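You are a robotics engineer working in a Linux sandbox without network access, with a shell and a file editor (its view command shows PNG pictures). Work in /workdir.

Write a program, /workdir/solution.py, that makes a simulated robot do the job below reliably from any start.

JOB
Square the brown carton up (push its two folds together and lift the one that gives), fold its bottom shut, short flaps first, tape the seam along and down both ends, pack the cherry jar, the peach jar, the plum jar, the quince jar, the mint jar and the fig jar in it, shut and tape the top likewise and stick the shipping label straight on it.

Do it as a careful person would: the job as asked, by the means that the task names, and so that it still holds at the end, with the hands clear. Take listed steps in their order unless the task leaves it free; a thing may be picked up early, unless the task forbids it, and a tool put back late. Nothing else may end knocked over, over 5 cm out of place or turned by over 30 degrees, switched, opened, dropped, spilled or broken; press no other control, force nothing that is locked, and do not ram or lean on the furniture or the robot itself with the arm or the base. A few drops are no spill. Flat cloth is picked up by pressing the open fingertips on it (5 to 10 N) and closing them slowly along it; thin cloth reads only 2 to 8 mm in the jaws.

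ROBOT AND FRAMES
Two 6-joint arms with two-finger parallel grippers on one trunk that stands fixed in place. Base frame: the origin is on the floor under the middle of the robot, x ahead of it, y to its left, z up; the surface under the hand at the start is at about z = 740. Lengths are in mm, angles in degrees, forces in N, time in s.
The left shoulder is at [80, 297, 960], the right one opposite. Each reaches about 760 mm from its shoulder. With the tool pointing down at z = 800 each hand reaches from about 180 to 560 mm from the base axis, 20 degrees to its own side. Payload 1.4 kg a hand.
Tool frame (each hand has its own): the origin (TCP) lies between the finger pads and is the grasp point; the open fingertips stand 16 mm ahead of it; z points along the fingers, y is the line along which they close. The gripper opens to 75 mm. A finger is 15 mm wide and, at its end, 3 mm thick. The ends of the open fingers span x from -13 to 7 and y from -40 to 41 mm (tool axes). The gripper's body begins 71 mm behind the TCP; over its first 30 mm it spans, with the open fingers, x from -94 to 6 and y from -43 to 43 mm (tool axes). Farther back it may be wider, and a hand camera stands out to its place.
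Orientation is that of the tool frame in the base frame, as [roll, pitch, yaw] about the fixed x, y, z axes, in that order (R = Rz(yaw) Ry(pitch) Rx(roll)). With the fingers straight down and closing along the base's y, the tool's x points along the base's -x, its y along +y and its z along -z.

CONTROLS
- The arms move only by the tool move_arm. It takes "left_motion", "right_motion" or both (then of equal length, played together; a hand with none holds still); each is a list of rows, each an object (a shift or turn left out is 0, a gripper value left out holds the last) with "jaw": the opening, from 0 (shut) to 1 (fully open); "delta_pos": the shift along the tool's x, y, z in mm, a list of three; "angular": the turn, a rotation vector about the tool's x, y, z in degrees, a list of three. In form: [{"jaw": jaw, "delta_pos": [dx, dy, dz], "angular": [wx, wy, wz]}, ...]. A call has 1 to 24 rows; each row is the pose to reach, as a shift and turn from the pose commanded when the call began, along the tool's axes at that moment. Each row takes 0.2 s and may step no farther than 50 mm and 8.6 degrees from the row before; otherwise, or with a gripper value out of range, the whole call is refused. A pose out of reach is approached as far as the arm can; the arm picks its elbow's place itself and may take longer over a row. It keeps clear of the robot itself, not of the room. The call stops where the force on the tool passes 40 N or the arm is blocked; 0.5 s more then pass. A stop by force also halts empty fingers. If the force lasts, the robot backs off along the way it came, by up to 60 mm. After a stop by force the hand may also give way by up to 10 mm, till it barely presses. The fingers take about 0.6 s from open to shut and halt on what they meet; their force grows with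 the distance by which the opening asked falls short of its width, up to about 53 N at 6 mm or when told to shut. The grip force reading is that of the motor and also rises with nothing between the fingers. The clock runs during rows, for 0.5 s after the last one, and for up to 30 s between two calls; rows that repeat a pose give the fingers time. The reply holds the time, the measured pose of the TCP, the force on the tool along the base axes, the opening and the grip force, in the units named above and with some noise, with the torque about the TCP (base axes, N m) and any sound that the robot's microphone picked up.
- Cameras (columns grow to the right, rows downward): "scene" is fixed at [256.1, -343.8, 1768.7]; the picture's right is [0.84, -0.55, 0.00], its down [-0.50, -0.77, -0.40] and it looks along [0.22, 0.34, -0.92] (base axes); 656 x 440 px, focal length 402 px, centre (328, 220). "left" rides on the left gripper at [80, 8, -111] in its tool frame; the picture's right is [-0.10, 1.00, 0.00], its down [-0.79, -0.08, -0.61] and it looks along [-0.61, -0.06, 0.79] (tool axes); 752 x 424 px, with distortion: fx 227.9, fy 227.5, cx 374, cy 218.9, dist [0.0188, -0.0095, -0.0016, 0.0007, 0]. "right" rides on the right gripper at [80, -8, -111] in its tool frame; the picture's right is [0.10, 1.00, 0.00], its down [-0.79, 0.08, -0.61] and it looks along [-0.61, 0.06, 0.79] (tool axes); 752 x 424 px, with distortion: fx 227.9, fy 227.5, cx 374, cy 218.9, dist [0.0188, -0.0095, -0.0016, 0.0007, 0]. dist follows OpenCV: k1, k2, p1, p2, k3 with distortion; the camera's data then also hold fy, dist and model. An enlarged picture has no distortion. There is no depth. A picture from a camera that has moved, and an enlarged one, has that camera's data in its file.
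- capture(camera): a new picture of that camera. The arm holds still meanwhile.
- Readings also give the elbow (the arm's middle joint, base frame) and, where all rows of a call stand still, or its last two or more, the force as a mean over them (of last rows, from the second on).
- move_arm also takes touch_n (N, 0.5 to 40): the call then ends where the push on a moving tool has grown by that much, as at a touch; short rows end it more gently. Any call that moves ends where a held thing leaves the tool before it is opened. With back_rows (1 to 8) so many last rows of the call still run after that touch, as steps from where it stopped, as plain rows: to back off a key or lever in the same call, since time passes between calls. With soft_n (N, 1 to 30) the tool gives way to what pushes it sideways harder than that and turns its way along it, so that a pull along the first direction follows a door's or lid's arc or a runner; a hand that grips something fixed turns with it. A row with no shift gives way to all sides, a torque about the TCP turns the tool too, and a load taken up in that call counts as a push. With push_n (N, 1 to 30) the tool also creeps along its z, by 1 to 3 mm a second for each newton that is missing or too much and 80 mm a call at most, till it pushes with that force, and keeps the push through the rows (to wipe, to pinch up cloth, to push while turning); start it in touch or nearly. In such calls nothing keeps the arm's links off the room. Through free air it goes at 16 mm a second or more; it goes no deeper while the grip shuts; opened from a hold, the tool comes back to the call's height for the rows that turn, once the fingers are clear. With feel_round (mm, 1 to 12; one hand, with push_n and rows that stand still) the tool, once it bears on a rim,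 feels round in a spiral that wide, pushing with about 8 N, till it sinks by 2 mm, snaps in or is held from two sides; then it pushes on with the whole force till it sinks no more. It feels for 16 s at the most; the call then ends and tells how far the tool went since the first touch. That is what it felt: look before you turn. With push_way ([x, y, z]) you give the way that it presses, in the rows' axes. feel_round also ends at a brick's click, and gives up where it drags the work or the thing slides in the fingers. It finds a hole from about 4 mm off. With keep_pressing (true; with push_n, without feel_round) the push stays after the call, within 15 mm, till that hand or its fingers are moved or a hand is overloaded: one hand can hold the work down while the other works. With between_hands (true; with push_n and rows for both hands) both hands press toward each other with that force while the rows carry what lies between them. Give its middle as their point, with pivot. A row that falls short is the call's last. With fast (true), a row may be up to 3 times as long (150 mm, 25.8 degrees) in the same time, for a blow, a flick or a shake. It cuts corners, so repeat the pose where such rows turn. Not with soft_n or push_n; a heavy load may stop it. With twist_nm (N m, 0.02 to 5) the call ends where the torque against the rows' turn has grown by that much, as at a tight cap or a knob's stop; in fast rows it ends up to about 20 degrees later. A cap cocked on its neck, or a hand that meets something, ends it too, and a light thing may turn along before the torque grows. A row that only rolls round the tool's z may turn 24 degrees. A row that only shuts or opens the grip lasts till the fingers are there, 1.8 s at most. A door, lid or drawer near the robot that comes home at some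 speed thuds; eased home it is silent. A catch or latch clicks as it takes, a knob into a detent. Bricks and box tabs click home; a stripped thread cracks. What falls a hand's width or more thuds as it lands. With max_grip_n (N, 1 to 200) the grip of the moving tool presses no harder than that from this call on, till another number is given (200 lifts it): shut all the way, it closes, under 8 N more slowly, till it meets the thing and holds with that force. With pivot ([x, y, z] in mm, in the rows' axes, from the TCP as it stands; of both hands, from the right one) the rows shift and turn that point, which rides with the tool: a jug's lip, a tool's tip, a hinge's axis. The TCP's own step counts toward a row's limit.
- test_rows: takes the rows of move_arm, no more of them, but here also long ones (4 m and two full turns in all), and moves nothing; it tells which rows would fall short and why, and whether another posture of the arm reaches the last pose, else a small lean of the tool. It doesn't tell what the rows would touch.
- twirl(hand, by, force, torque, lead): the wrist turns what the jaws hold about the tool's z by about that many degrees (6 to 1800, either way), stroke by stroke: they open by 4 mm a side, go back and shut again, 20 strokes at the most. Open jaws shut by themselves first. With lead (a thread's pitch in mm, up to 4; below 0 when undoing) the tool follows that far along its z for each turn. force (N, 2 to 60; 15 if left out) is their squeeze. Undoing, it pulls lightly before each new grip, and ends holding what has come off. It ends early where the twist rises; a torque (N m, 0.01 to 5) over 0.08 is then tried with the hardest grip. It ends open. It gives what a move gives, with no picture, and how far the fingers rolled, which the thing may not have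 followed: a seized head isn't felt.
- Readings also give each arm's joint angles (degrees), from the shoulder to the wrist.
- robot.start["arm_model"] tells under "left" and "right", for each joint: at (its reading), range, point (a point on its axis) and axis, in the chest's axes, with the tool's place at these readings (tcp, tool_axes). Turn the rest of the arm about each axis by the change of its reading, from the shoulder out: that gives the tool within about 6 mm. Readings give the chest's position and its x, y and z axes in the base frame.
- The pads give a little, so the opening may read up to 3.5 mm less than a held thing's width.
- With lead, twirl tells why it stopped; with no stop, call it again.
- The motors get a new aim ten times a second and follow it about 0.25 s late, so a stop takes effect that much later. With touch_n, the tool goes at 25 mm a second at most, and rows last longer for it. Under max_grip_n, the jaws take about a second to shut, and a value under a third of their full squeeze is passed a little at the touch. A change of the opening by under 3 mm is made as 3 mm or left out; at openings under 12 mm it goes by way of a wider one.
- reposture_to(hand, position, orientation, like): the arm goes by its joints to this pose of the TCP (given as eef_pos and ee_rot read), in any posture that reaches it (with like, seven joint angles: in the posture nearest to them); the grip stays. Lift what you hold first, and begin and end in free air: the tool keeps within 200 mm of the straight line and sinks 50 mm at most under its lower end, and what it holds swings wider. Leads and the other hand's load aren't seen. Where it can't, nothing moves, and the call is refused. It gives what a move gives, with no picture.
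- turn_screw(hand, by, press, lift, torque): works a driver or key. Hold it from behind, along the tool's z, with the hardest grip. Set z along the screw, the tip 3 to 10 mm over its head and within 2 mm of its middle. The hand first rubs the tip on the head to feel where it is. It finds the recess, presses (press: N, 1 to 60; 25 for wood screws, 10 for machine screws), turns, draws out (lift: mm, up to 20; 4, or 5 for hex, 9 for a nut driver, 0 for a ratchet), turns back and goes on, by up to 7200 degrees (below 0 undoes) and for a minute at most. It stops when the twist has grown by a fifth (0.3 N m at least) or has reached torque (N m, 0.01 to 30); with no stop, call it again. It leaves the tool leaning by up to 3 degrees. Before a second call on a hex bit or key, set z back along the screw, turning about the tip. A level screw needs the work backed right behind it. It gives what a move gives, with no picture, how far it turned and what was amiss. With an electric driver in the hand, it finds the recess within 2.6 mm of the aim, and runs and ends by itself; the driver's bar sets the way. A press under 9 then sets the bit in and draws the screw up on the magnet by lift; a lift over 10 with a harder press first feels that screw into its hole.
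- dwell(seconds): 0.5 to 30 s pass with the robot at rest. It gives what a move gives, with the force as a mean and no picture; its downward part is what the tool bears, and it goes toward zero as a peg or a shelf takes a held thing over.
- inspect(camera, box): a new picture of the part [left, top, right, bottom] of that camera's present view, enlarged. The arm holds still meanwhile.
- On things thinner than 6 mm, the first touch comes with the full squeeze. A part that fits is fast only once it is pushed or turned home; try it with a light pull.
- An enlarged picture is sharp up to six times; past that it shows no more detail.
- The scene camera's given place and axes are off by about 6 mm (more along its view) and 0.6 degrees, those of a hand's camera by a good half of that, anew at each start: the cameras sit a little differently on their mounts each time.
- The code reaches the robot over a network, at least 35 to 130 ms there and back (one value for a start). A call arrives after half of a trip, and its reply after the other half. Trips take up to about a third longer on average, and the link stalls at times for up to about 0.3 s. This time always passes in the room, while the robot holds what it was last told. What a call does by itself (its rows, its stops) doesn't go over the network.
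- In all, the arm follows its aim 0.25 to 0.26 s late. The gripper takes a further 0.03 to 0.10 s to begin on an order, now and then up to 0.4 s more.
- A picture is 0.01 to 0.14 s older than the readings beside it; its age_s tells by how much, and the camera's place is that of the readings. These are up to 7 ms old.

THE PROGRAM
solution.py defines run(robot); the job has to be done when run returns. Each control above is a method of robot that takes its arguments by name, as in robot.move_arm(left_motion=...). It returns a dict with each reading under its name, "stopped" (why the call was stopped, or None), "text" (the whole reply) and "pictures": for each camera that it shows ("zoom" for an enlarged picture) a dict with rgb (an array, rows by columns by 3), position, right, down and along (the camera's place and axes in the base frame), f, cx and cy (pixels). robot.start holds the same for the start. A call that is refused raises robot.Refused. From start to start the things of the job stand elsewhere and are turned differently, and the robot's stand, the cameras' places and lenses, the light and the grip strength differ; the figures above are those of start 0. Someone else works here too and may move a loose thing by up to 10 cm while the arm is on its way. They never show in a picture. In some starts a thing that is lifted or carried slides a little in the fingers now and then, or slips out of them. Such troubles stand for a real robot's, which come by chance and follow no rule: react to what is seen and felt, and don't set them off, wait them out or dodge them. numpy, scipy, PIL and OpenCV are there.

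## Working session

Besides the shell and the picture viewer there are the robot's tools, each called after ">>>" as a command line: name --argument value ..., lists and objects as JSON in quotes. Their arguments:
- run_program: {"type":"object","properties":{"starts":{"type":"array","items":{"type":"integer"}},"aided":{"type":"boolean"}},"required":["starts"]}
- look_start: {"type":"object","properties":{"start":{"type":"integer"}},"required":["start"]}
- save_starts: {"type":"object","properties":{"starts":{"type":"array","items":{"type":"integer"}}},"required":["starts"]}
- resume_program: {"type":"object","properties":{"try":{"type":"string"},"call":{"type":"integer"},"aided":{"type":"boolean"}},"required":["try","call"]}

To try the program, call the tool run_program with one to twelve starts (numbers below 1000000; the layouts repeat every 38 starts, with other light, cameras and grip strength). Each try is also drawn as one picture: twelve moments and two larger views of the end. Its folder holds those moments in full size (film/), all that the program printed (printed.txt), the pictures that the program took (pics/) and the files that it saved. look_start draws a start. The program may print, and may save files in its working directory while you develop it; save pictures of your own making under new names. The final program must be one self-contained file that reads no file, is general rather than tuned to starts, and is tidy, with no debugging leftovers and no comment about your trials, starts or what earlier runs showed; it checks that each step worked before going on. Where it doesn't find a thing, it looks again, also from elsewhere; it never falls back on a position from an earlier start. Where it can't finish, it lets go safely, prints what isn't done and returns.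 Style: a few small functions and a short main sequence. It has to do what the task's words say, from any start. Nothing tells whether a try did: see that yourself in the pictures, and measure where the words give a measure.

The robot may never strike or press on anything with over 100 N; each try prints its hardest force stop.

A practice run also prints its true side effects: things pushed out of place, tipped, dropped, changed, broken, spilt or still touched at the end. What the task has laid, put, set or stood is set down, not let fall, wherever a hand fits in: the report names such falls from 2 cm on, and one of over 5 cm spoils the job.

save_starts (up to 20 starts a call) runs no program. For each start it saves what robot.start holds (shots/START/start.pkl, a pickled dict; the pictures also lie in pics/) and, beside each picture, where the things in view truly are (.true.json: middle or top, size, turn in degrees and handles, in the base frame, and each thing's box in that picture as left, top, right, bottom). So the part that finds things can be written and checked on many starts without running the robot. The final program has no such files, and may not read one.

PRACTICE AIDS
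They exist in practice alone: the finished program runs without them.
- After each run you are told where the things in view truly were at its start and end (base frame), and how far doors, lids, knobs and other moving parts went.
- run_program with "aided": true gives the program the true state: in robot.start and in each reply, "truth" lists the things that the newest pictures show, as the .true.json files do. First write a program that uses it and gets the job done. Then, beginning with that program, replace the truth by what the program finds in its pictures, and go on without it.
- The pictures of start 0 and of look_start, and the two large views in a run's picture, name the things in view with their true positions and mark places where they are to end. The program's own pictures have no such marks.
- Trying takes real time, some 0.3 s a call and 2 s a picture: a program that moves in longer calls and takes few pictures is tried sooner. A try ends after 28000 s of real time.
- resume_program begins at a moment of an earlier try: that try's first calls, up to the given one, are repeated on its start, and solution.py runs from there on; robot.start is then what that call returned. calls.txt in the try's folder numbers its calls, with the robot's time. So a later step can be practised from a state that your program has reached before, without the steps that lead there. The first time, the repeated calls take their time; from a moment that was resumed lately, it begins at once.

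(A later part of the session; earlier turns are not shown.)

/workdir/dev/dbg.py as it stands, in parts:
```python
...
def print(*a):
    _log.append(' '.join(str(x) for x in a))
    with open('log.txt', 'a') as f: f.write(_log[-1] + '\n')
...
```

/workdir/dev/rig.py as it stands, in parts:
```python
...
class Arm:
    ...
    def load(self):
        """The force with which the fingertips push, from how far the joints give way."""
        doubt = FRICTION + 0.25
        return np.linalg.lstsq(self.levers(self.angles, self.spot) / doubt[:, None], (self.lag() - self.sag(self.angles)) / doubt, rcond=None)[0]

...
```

```bash
cd /workdir/dev; cat s5.py s6.py s7.py s8.py; for e in e10 e13 e15 e16 e18 e19 e20; do echo "#### $e"; cat $e.py; done
```

```text
def gun_at(W, u, z, e, v=0):
    """TCP pose that puts the roller's middle at (u, v, z) of W with the handle raised by e from the near side."""
    si, co = sc(e)
    h = vec(-co, 0, si)
    return W @ held((u, v, z), np.column_stack([-h, np.cross(Y, h), -Y]), ROLLER) @ GRIP
def astride(W, ang, u, off=0, r=53, tilt=20):
    si, co = sc(ang)
    return W @ held((u, 0, 46 + r * co + (3.5 + off) * si), rot(Y, -tilt) @ DOWN, (-3, 0, 16)), 2 * (75 - r * si + 3.5 * co)
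def press_seam(g, W, u):
    T, w = astride(W, 53, u)
    g.go(L, moved(T, (0, 0, 50)), moved(T, (0, 0, 10)), jaw=w)
    for a in (53, 65, 78, 90):
        T, w = astride(W, a, u)
        g.go(L, T, jaw=w, push=(0, 0, -(a - 45) * .45), step=6)
    show(g, 'pressed')
GRIP2 = pose((50, 0, 0), DOWN @ rot(Z, 180))
def gun_at(W, u, z, e, v=0):
    si, co = sc(e)
    h = vec(-co, 0, si)
    return W @ held((u, v, z), np.column_stack([-h, np.cross(Y, h), -Y]), ROLLER) @ GRIP2
def sweep(s, A, B, n=12):
    a, b = joints(s, A), joints(s, B)
    return [chain(s, a + (b - a) * k / n)[2] for k in range(1, n + 1)]
def regrip(g, G):
    up = lambda z: G @ pose((0, 0, z))
    g.arm[R].burden = (2.0, vec(-115, 10, -8))
    g.go(R, up(80) @ GRIP); g.go(R, up(10) @ GRIP, step=15); g.go(R, up(-1) @ GRIP, step=4); show(g, 'down', [R])
    g.arm[R].burden = (0, vec(0, 0, 0))
    g.grip(R, 50); g.go(R, up(90) @ GRIP)
    g.go(R, *sweep(R, g.goal(R), up(90) @ GRIP2)); snap(g, 'r0'); print(truth(g).get('red tape gun'), at(G, (93.7, 19, 0)))
    g.go(R, up(0) @ GRIP2, step=15); g.grip(R, 0); show(g, 'held', [R])
    g.arm[R].burden = (2.0, vec(65, -10, -8)); g.arm[R].spot = at(inv(GRIP2), ROLLER)
    g.go(R, up(130) @ GRIP2, step=15)
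def side_hold(W, u, up=0): return W @ held((u, 55, 49.5 + up), rot(X, -35) @ rot(Y, -15) @ DOWN)
def hug(s, beta, off=0, ax=44, ay=7):
    """A hand's pose with the fingertips on the middle of a long wall; the wrist stands off toward beta (0 up, -90 near)."""
    si, co = sc(ax)
    Rm = rot(Y, beta) @ frame(-SG[s] * co * Y - si * Z, -X) @ rot(Y, -ay)
    return held(vec(0, SG[s] * (78.5 + 2 + off), 0), Rm, (5, 0, 16))
def corners(lo, hi): return np.array([(x, y, z) for x in (lo[0], hi[0]) for y in (lo[1], hi[1]) for z in (lo[2], hi[2])], float)
def tumble(g, W, W1, W2, size, beta, tag):
    def grounded(B, up): return moved(B, (0, 0, TABLE - min(at(B, size)[:, 2]) + up))
    def both(Bs, F, off=0, **k):
        g.move({s: [B @ hug(s, beta[s], off=off) for B in Bs] for s in SIDES}, push={s: -SG[s] * F * Bs[-1][:3, 1] for s in SIDES}, **k)
    for s in SIDES: g.arm[s].spot = vec(5, 0, 16)
    g.move({s: sweep(s, g.goal(s), moved(W @ hug(s, beta[s], off=40), (0, 0, 90))) for s in SIDES}, jaw={L: 0, R: 0})
    both([W], 0, 30); both([W], 0, 3, step=10); show(g, 'near'); both([W] * 4, 15); show(g, 'hug'); snap(g, tag + '0'); angles(g)
    both([grounded(W, 4), grounded(W1, 4)], 15, step=15); show(g, 'slid')
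    path = [grounded(between(W1, W2, s) @ pose((0, 0, 0), rot(Y, 90 * s)), 10 * np.sin(np.pi * s) ** .5) for s in np.linspace(.05, 1, 20).clip(0, 1 - 1e-9)]
    both(path[:10], 15, step=15); show(g, 'half'); truebox(g, tag + '1'); print(path[9][:3, 3])
    both(path[10:], 15, step=15); show(g, 'done'); truebox(g, tag + '2'); print(path[-1][:3, 3])
    both([path[-1]] * 4, 0); both([path[-1]], 0, 35, step=10)
    g.move({s: moved(g.goal(s), (0, 0, 70)) for s in SIDES})
    truebox(g, tag + '3')
    return pose(path[-1][:3, 3], W2[:3, :3])
def short_at(s, ang, off=0, r=52, v=0, side=0):
    """Fingertip on a short flap bent in by ang: the left hand's is the near one."""
    k = -SG[s]
    si, co = sc(ang)
    lean = np.interp(ang, (0, 90, 150), (38, 35, 20))
    p = (k * (110 - r * si + (3.5 + off) * co), v, 42 + r * co + (3.5 + off) * si)
    return held(p, rot(X, side) @ rot(Y, k * lean) @ frame(-Z, k * X), (np.interp(ang, (0, 60, 130), (-10, -2, 7)), 0, 16))
def long_at(k, ang, off=0, r=57, u=-10, fore=12):
    si, co = sc(ang)
    p = (u, k * (75 - r * si + (3.5 + off) * co), 46 + r * co + (3.5 + off) * si)
    return held(p, rot(X, -k * np.interp(ang, (0, 90), (28, 32))) @ rot(Y, -fore) @ DOWN, (0, 0, 16))
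def bar_at(z, v, k=-1, reach=55):
    si, co = sc(40)
    return held(vec(k * reach, v, z), frame(k * si * X - co * Z, Z), (-10, 0, 16))
def slot_at(row, u, z=15, v=38, theta=0):
    return pose((u, row * v, z), rot(Z, theta) @ frame(-Z, row * Y))
def flap_grip(k, up=0, lean=37):
    return pose((0, k * 76.5, 88 + up), rot(Y, -lean) @ DOWN)
def best(s, options):
    """The option (a list of poses) that keeps the arm farthest from its limits."""
    return max(options, key=lambda poses: min(margin(s, T) for T in poses))
def travel(g, s, T, **k):
    return g.go(s, *sweep(s, g.goal(s), T), **k)
def carry2(g, s, k, W, W2, up=4):
    top = best(s, [[B @ flap_grip(k, h, lean) for h in (70, 0) for B in (W, W2)] for lean in (10, 20, 30, 40)])
    print('carry margin', min(margin(s, T) for T in top))
    travel(g, s, top[0], jaw=40); g.go(s, top[2], step=15); g.grip(s, 0); show(g, 'pinch', [s])
    G = inv(W) @ top[2]
    g.go(s, *[moved(between(W, W2, t), (0, 0, up)) @ G for t in np.linspace(0, 1, 8)], W2 @ G, step=15); show(g, 'carried', [s]); print(g.arm[s].lag())
    g.grip(s, 30); g.go(s, top[1])
def fetch(g, p, others):
    """pick the jar at p with the left hand; returns the jar's pose in the tool"""
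    az = np.degrees(np.arctan2(p[1] - 300, p[0] - 60))
    for lean in (0, 15, 30, 45, 60):
        opts = [pose((p[0], p[1], 795 - lean / 8), rot(Z, az + yaw) @ rot(Y, -lean) @ DOWN) for yaw in ((-90, -60, -30, 0, 30, 60, 90) if lean == 0 else (0,))]
        opts = [T for T in opts if min(margin(L, T), margin(L, moved(T, (0, 0, 80)))) > 6]
        if opts: break
    def room(T):
        pts = at(T, [(x, y, 5) for x in (8, -10, -30) for y in (-42, 42)])
        return min([np.hypot(*(pts[:, :2] - o[:2]).T).min() for o in others] + [60]) + margin(L, T) / 20
    T = max(opts, key=room)
    travel(g, L, moved(T, (0, 0, 80)), jaw=70); g.go(L, T, step=15); g.grip(L, 0); a = g.arm[L].lag()
    g.go(L, moved(T, (0, 0, 80)), step=15); show(g, 'lifted', [L]); print(a, g.arm[L].lag()) if 0 else 0
    return lean, T
def slot_at(row, end, up=0, back=0):
    lean = 15 * end
    foot = vec(end * (45 - back) if end else 0, row * 39, -39.7 - 4 * (end == 0) + up)
    return pose(foot, rot(Y, -lean)) @ pose((25 * end, 0, 55), frame(-Z, row * Y))
def pack(g, W):
    jars = JARS.copy(); A = g.arm[L]
    for n, (row, end) in enumerate([(1, 1), (1, -1), (1, 0), (-1, 1), (-1, -1), (-1, 0)]):
        name = min(jars, key=lambda k: np.hypot(*(jars[k][:2] - (400, 100)))); p = jars.pop(name)
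        lean, T = fetch(g, p, list(jars.values()))
        if lean:
            p = vec(380, 330, 0); az = np.degrees(np.arctan2(p[1] - 300, p[0] - 60))
            T = pose((380, 330, T[2, 3]), rot(Z, az) @ rot(Y, -lean) @ DOWN)
            g.go(L, moved(T, (0, 0, 80))); g.go(L, moved(T, (0, 0, 10)), T, step=8); g.grip(L, 70); g.shift(L, (0, 0, 80))
            fetch(g, p, list(jars.values()))
        A.burden = (1.5, vec(0, 0, 25))
        S = lambda up, back=0: W @ slot_at(row, end, up, back)
        def U(z, lean): return W @ pose((35 * end, row * 39, z), rot(Y, -lean) @ frame(-Z, row * Y))
        hi, mid = U(192, 14), U(115, 4 + 6 * end)
        g.go(L, pose((350, 260, 990), g.goal(L)[:3, :3])); travel(g, L, hi); g.go(L, mid, S(25, 12), S(8), step=15); show(g, f'in {n}', [L])
        g.go(L, S(-1), step=4); show(g, 'down', [L]); A.burden = (0, vec(0, 0, 0))
        g.grip(L, 73 if end else 57); g.go(L, S(30), step=10); g.go(L, S(45, 15), mid, hi)
        travel(g, L, ready(L)); W = upper(truebox(g, f'j{n}'))
        print([(k[:3], at(inv(W), t['centre']).round().tolist(), t['tilt']) for k, t in truth(g).items() if 'jar' in k and k not in jars])
    return W
JARS = {'cherry jar': vec(634, 268, 770), 'peach jar': vec(479, 336, 770), 'plum jar': vec(425, 478, 770), 'quince jar': vec(345, 316, 770), 'mint jar': vec(628, 180, 770), 'fig jar': vec(629, 368, 770)}
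def ready(s): return held((300, 290 * SG[s], 1030), frame((.45, -.15 * SG[s], -.85), -X))
def fold(g, W, jobs, angs, F=None, log=True):
    """jobs: side -> (pose function of the angle, inward unit vector in W)"""
    F = F or {s: 3.0 for s in jobs}
    for a in angs:
        si, co = sc(a)
        n = {s: W[:3, :3] @ (inward * co - si * Z) for s, (_, inward) in jobs.items()}
        stop = g.move({s: W @ f(a) for s, (f, _) in jobs.items()}, step=7, push={s: n[s] * F[s] for s in jobs})
        lag = {s: (at(g.goal(s), g.arm[s].spot) - at(g.tcp(s), g.arm[s].spot)) for s in jobs}
        if log: print(a, {s[0]: (round(F[s], 1), round(lag[s] @ n[s]), round(lag[s] @ W[:3, :3] @ (jobs[s][1] * si + co * Z))) for s in jobs})
        if stop: return stop
        for s in jobs: F[s] = float(np.clip(F[s] + 0.4 * lag[s] @ n[s], 0, 18))
GRIP2 = pose((52, 0, 0), rot(Y, -12) @ DOWN @ rot(Z, 180))
def get_gun(g, G):
    up = lambda z: G @ pose((0, 0, z)) @ GRIP2
    A = g.arm[R]
    travel(g, R, up(100), jaw=55); g.go(R, up(0), step=15); g.grip(R, 0); show(g, 'held', [R])
    A.burden = (4.5, at(inv(GRIP2), (125, 15, 8))); A.spot = at(inv(GRIP2), ROLLER)
    g.go(R, up(150), step=15); show(g, 'lifted', [R]); print(truth(g).get('red tape gun'))
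def tape(g, W, log=True):
    A = g.arm[R]; P = lambda u, z: W[:3, :3] @ vec(u, 0, z)
    def look(n, pic=False):
        if pic: snap(g, n); snap(g, 'c' + n, L); angles(g)
        print(n, 'roller', at(inv(W) @ g.tcp(R), A.spot), 'P', W[:3, :3].T @ A.load(), 'lag', A.lag())
    G = lambda *a: gun_at(W, *a)
    g.go(R, G(150, 90, 85), G(145, -8, 85)); look('t0', True)
    g.go(R, G(128, -8, 85), push=P(-5, 0), step=4); look('t1')
    g.go(R, G(128, 50, 85), push=P(-5, 2), step=8); look('t2')
    g.go(R, G(127, 72, 83), push=P(0, 3), step=5); look('t2b')
    g.go(R, G(104, 68, 83), push=P(0, 0), step=5); look('t3')
    g.go(R, G(96, 64, 83), push=P(0, -8), step=5); look('t4', True)
    g.go(L, moved(g.goal(L), (0, 0, 25)), push=(0, 0, 0), step=8)
    g.go(L, side_hold(W, -50, 40), jaw=0); g.go(L, side_hold(W, -50), push=(0, 0, -12), step=8)
    g.go(R, G(-105, 64.5, 75), push=P(0, -5), step=10); look('t5', True)
    g.go(R, G(-113, 64.5, 55), push=P(0, -2), step=8)
    g.go(R, G(-128, 64, 48), G(-136, 50, 42), G(-136, 30, 42), push=P(0, 0), step=8); look('t6')
    g.go(R, G(-128.5, 30, 42), push=P(3, 0), step=5); look('t7')
    g.go(R, G(-128.5, -12, 42), step=5); look('t8', True)
#### e10
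def run(robot):
    g, ex = restore(robot); W = ex['W']
    W = tumble(g, W, W, pose((395, -10, 0), rot(Z, -8)), corners((-113.5, -78, -121.3), (113.5, 78, 50)), {L: -62, R: -40}, 'p')
    mark(g, 'quarter', W=W)
    W = tumble(g, W, pose((460, -10, 0), rot(Z, -5)), pose((400, 0, 0)), corners((-121.3, -78, -113.5), (50, 78, 113.5)), {L: -55, R: -48}, 'q')
    g.move({s: sweep(s, g.goal(s), ready(s)) for s in SIDES})
    mark(g, 'upright', W=W)
#### e13
def run(robot):
    g, ex = restore(robot); W = ex['W']
    jobs = {s: (lambda a, s=s: short_at(s, a), SG[s] * X) for s in SIDES}
    def free(angs, **k): g.move({s: [W @ short_at(s, a, **k) for a in angs] for s in SIDES}, step=12, push={s: (0, 0, 0) for s in SIDES})
    g.move({s: sweep(s, g.goal(s), moved(W @ short_at(s, 0, off=25), (0, 0, 60))) for s in SIDES}, jaw={L: 0, R: 0})
    free([0], off=15); free([0]); fold(g, W, jobs, range(10, 111, 10)); show(g, 105); snap(g, 'a2'); angles(g)
    g.call('dwell', seconds=10); free([90, 75, 60]); free([50], off=15); snap(g, 'a3'); angles(g)
    g.move({s: moved(g.goal(s), (0, 0, 70)) for s in SIDES}); travel(g, L, ready(L))
    W = upper(truebox(g)); mark(g, 'shorts', W=W)
    travel(g, R, W @ bar_at(110, 20)); g.go(R, W @ bar_at(72, 20), step=10); show(g, 'bar0', [R]); snap(g, 'b0'); angles(g)
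    g.arm[R].spot = vec(-50, 0, -18)
    g.go(R, W @ bar_at(46, 20), step=5, push=(0, 0, -8)); show(g, 'bar', [R]); snap(g, 'b1'); angles(g); mark(g, 'bar', W=W)
    travel(g, L, moved(W @ long_at(-1, 0, 25), (0, 0, 70))); g.go(L, W @ long_at(-1, 0, 15), W @ long_at(-1, 0), step=15); snap(g, 'b2')
    job = {L: (lambda a: long_at(-1, a), Y)}; F = {L: 3}
    fold(g, W, job, (10, 20, 30, 40), F); show(g, 40); snap(g, 'b3'); angles(g)
    g.go(R, W @ bar_at(70, 22), W @ bar_at(130, 22, reach=30), push=(0, 0, 0), step=12); g.arm[R].spot = vec(0, 0, 12); travel(g, R, ready(R)); snap(g, 'b4'); angles(g)
    fold(g, W, job, (50, 60, 70, 80, 90), F); show(g, 90); snap(g, 'b5'); angles(g)
    g.call('dwell', seconds=10); g.go(L, *[W @ long_at(-1, a) for a in (75, 60, 45)], W @ long_at(-1, 40, 30), push=(0, 0, 0), step=12); travel(g, L, ready(L))
    W = upper(truebox(g, 'b6')); mark(g, 'long1', W=W)
#### e15
def run(robot):
    g, ex = restore(robot); W = ex['W']
    la = lambda a, off=0: long_at(-1, a, off, u=-70, fore=30)
    travel(g, L, moved(W @ la(0, 25), (0, 0, 70))); g.go(L, W @ la(0, 15), W @ la(0), step=15); snap(g, 'b2')
    job = {L: (la, Y)}; F = {L: 3}
    fold(g, W, job, (10, 20, 30, 40), F); show(g, 40); snap(g, 'b3'); angles(g)
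    mark(g, 'l40', W=W, F=F)
    g.go(R, W @ bar_at(70, 22), W @ bar_at(130, 22, reach=30), push=(0, 0, 0), step=12); g.arm[R].spot = vec(0, 0, 12); snap(g, 'b3b'); angles(g); travel(g, R, ready(R)); snap(g, 'b4'); angles(g)
    fold(g, W, job, (50, 60, 70, 80, 90), F); show(g, 90); snap(g, 'b5'); angles(g)
    g.call('dwell', seconds=10); g.go(L, *[W @ la(a) for a in (75, 60, 45)], W @ la(40, 30), push=(0, 0, 0), step=12); travel(g, L, ready(L))
    W = upper(truebox(g, 'b6')); mark(g, 'long1', W=W)
#### e16
def run(robot):
    g, ex = restore(robot); W = ex['W']
    W2 = pose((505, -15, W[2, 3]), rot(Z, -23))
    carry2(g, L, 1, W, W2); travel(g, L, ready(L)); W = upper(truebox(g, 'a0'))
    jobs = {s: (lambda a, off=0, s=s: long_at(SG[s], a, off, u=-50, fore=32), -SG[s] * Y) for s in SIDES}
    g.move({s: sweep(s, g.goal(s), moved(W @ jobs[s][0](0 if s == L else 45, 25), (0, 0, 60))) for s in SIDES}, jaw={L: 0, R: 0})
    g.move({L: W @ jobs[L][0](0, 15), R: W @ jobs[R][0](50, 10)}, step=15)
    fold(g, W, {R: jobs[R]}, range(50, 91, 10)); g.go(R, push=(0, 0, -18)); g.go(L, W @ jobs[L][0](0), step=8)
    fold(g, W, {L: jobs[L]}, range(10, 91, 10)); snap(g, 'a1'); angles(g); g.call('dwell', seconds=10)
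    g.move({s: [W @ jobs[s][0](a) for a in (75, 60, 45)] + [W @ jobs[s][0](40, 30)] for s in SIDES}, push={s: (0, 0, 0) for s in SIDES}, step=12)
    g.move({s: sweep(s, g.goal(s), ready(s)) for s in SIDES}); W = upper(truebox(g, 'a2')); mark(g, 'longs', W=W)
    get_gun(g, pose((330, -250, 761), rot(Z, -70)))
    travel(g, R, gun_at(W, 140, 140, 80, -130)); press_seam(g, W, -50); W = upper(truebox(g, 'a3')); mark(g, 'pressed', W=W)
    tape(g, W); mark(g, 'down', W=W)
#### e18
def eye(s, p, target, up=Z):
    """tool pose whose camera is at p and looks at target"""
    along = unit(np.asarray(target, float) - p); best = None
    for spin in range(-180, 180, 10):
        Rc = frame(along, up) @ rot(Z, spin)
        T = held(p, Rc @ rot(Y, 37.6), (80, 0, -111))
        m = min(margin(s, T), 25) - abs(spin) / 40
        if best is None or m > best[0]: best = (m, T)
    print('eye margin', best[0], best[1][:3, 3])
    return best[1]
def run(robot):
    g, ex = restore(robot); W = ex['W']
    A = g.arm[R]; P = lambda u, z: W[:3, :3] @ vec(u, 0, z); G = lambda *a: gun_at(W, *a)
    g.go(R, G(-140, -5, 45), push=P(0, 0), step=8); print(1); g.go(R, G(-145, 30, 50), step=8); print(2)
    g.go(R, G(-150, 70, 60), step=8); print(3); snap(g, 'a0', L); g.go(R, G(-150, 110, 70), step=8); print(4); g.go(R, G(-100, 130, 70, -60), step=12); print(5); g.go(R, G(-60, 130, 70, -120), step=12); print(6)
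    g.go(L, side_hold(W, -50, 40), push=(0, 0, 0)); g.go(L, W @ held((-60, 0, 90), rot(Y, -15) @ DOWN)); snap(g, 'a1', L, (226, 0, 526, 170)); travel(g, L, ready(L))
    Gp = pose((330, -250, 761), rot(Z, -70)); up = lambda z: Gp @ pose((0, 0, z)) @ GRIP2
    travel(g, R, up(130)); g.go(R, up(15), step=15); g.go(R, up(-1), step=4); show(g, 'down', [R])
    A.burden = (0, vec(0, 0, 0)); A.spot = vec(0, 0, 12)
    g.grip(R, 50); g.go(R, up(130)); mark(g, 'parked', W=W)
    travel(g, R, eye(R, vec(630, -320, 960), at(W, (113, 0, 0)))); snap(g, 'a2', R); snap(g, 'a3', R, (276, 150, 476, 270))
    travel(g, R, eye(R, vec(440, -390, 1000), (525, -390, 815))); snap(g, 'a4', R); snapat(g, 'a5', vec(525, -390, 800), 80)
#### e19
def nip(pitch, flip=1):
    si, co = sc(pitch)
    return frame((co, 0, -si), flip * Y)
def run(robot):
    g, ex = restore(robot); W = ex['W']; A = g.arm[R]
    Lb = pose((468, -390, 815))
    def lab(n, p=None):
        snapat(g, n, g.tcp(R)[:3, 3] + (30, 0, 0), 90); t = truth(g).get('shipping label', {}); print(n, t.get('centre'), t.get('size'), t.get('yaw'), t.get('tilt'), t.get('foot_top_z')); show(g, n, [R])
    # the parked gun is in the way: shift it
    Gp = pose((330, -250, 761), rot(Z, -70)); up = lambda z: Gp @ pose((0, 0, z)) @ GRIP
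    travel(g, R, up(90), jaw=55); g.go(R, up(0), step=15); g.grip(R, 0); A.burden = (4.5, at(inv(GRIP), (125, 15, 8))); g.go(R, up(100), step=15)
    Gp = pose((300, -190, 761), rot(Z, -5))
    g.go(R, up(100)); g.go(R, up(15), step=15); g.go(R, up(-1), step=4); A.burden = (0, vec(0, 0, 0)); g.grip(R, 50); g.go(R, up(130))
    mark(g, 'clear', W=W)
    T = lambda x, z=0: Lb @ held((x, 0, z), nip(32, -1))
    travel(g, R, T(-40, 90), jaw=30); g.go(R, T(-30, 5), step=15); lab('a0'); snap(g, 'c0', R)
    g.go(R, T(15, -8), step=8); lab('a1'); g.grip(R, 0); lab('a2'); snap(g, 'c2', R)
    g.go(R, T(18, 15), step=4); lab('a3'); g.go(R, T(22, 40), step=5); lab('a4'); g.go(R, T(25, 80), step=8); lab('a5');  g.go(R, T(0, 150), step=12); lab('a6'); snap(g, 'c6', R)
    mark(g, 'label', W=W)
#### e20
def nip(pitch, flip=-1):
    si, co = sc(pitch)
    return frame((co, 0, -si), flip * Y)
def run(robot):
    g, ex = restore(robot); W = ex['W']; A = g.arm[R]
    def lab(n):
        snapat(g, n, at(W, (0, -37, 60)), 90); t = truth(g).get('shipping label', {}); print(n, at(inv(W), t.get('centre', (0, 0, 0))), t.get('yaw'), t.get('tilt'), t.get('foot_top_z')); show(g, n, [R])
    T = lambda u, z, p=30: W @ held((u, -43, 49.5 + z), nip(p))
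    dab = lambda u, z, v=-37: W @ held((u, v, 49.5 + z), rot(X, 20) @ rot(Y, -25) @ DOWN)
    g.go(R, T(-33, 5), step=3); lab('b0')
    g.go(R, T(-35, 11), jaw=12, hold=2); lab('b1'); g.go(R, T(-47, 17), step=4); lab('b2'); g.go(R, T(-70, 25), step=5); lab('b3'); g.go(R, T(-100, 70), step=15); lab('b4')
    mark(g, 'free', W=W)
    travel(g, R, dab(38, 50), jaw=0)
    for k, u in enumerate((38, 0, -38)):
        g.go(R, moved(g.goal(R), (0, 0, 15)), dab(u, 15), push=(0, 0, 0), step=8); g.go(R, dab(u, 0), push=(0, 0, -10), step=4); lab(f'c{k}')
    g.go(R, dab(-38, 60), push=(0, 0, 0)); travel(g, R, held((300, -400, 1030), frame((.45, 0, -.85), -X))); lab('c9')
```

```bash
cd /workdir; cat > /tmp/crop.py <<'E'
import pickle,sys,cv2,numpy as np
ims=[]
for s in (0,4,8,9,14,16,19,26,28,31,34,20):
    V=pickle.load(open(f'/workdir/runs/058_start{s}/views.pkl','rb'))
    row=[]
    for k in (9,21):
        im=cv2.imdecode(V[k]['pic']['rgb'],1)[:,:,::-1].copy()[:270]
        im=cv2.resize(im,None,fx=.62,fy=.62,interpolation=cv2.INTER_AREA); cv2.putText(im,str(s),(4,18),0,.6,(0,255,255),2); row.append(im)
    ims.append(np.hstack(row)); p=V[0]['pic']; q=V[1]['pic']; print(s,p['f'],p['cx'],p['cy'],p['dist'],q['f'],q['dist'])
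cv2.imwrite('/workdir/pics/a.png',np.vstack([np.hstack(ims[i:i+2]) for i in range(0,len(ims),2)]))
E
python3 /tmp/crop.py
```

```text
0 227.9 374.0 218.9 [ 0.0188 -0.0095 -0.0016  0.0007  0.    ] 227.9 [ 0.0188 -0.0095 -0.0016  0.0007  0.    ]
4 227.9 374.0 218.9 [ 0.0188 -0.0095 -0.0016  0.0007  0.    ] 227.9 [ 0.0188 -0.0095 -0.0016  0.0007  0.    ]
8 227.9 374.0 218.9 [ 0.0188 -0.0095 -0.0016  0.0007  0.    ] 227.9 [ 0.0188 -0.0095 -0.0016  0.0007  0.    ]
9 227.9 374.0 218.9 [ 0.0188 -0.0095 -0.0016  0.0007  0.    ] 227.9 [ 0.0188 -0.0095 -0.0016  0.0007  0.    ]
14 227.9 374.0 218.9 [ 0.0188 -0.0095 -0.0016  0.0007  0.    ] 227.9 [ 0.0188 -0.0095 -0.0016  0.0007  0.    ]
16 227.9 374.0 218.9 [ 0.0188 -0.0095 -0.0016  0.0007  0.    ] 227.9 [ 0.0188 -0.0095 -0.0016  0.0007  0.    ]
19 227.9 374.0 218.9 [ 0.0188 -0.0095 -0.0016  0.0007  0.    ] 227.9 [ 0.0188 -0.0095 -0.0016  0.0007  0.    ]
26 227.9 374.0 218.9 [ 0.0188 -0.0095 -0.0016  0.0007  0.    ] 227.9 [ 0.0188 -0.0095 -0.0016  0.0007  0.    ]
28 227.9 374.0 218.9 [ 0.0188 -0.0095 -0.0016  0.0007  0.    ] 227.9 [ 0.0188 -0.0095 -0.0016  0.0007  0.    ]
31 227.9 374.0 218.9 [ 0.0188 -0.0095 -0.0016  0.0007  0.    ] 227.9 [ 0.0188 -0.0095 -0.0016  0.0007  0.    ]
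34 227.9 374.0 218.9 [ 0.0188 -0.0095 -0.0016  0.0007  0.    ] 227.9 [ 0.0188 -0.0095 -0.0016  0.0007  0.    ]
20 227.9 374.0 218.9 [ 0.0188 -0.0095 -0.0016  0.0007  0.    ] 227.9 [ 0.0188 -0.0095 -0.0016  0.0007  0.    ]
```

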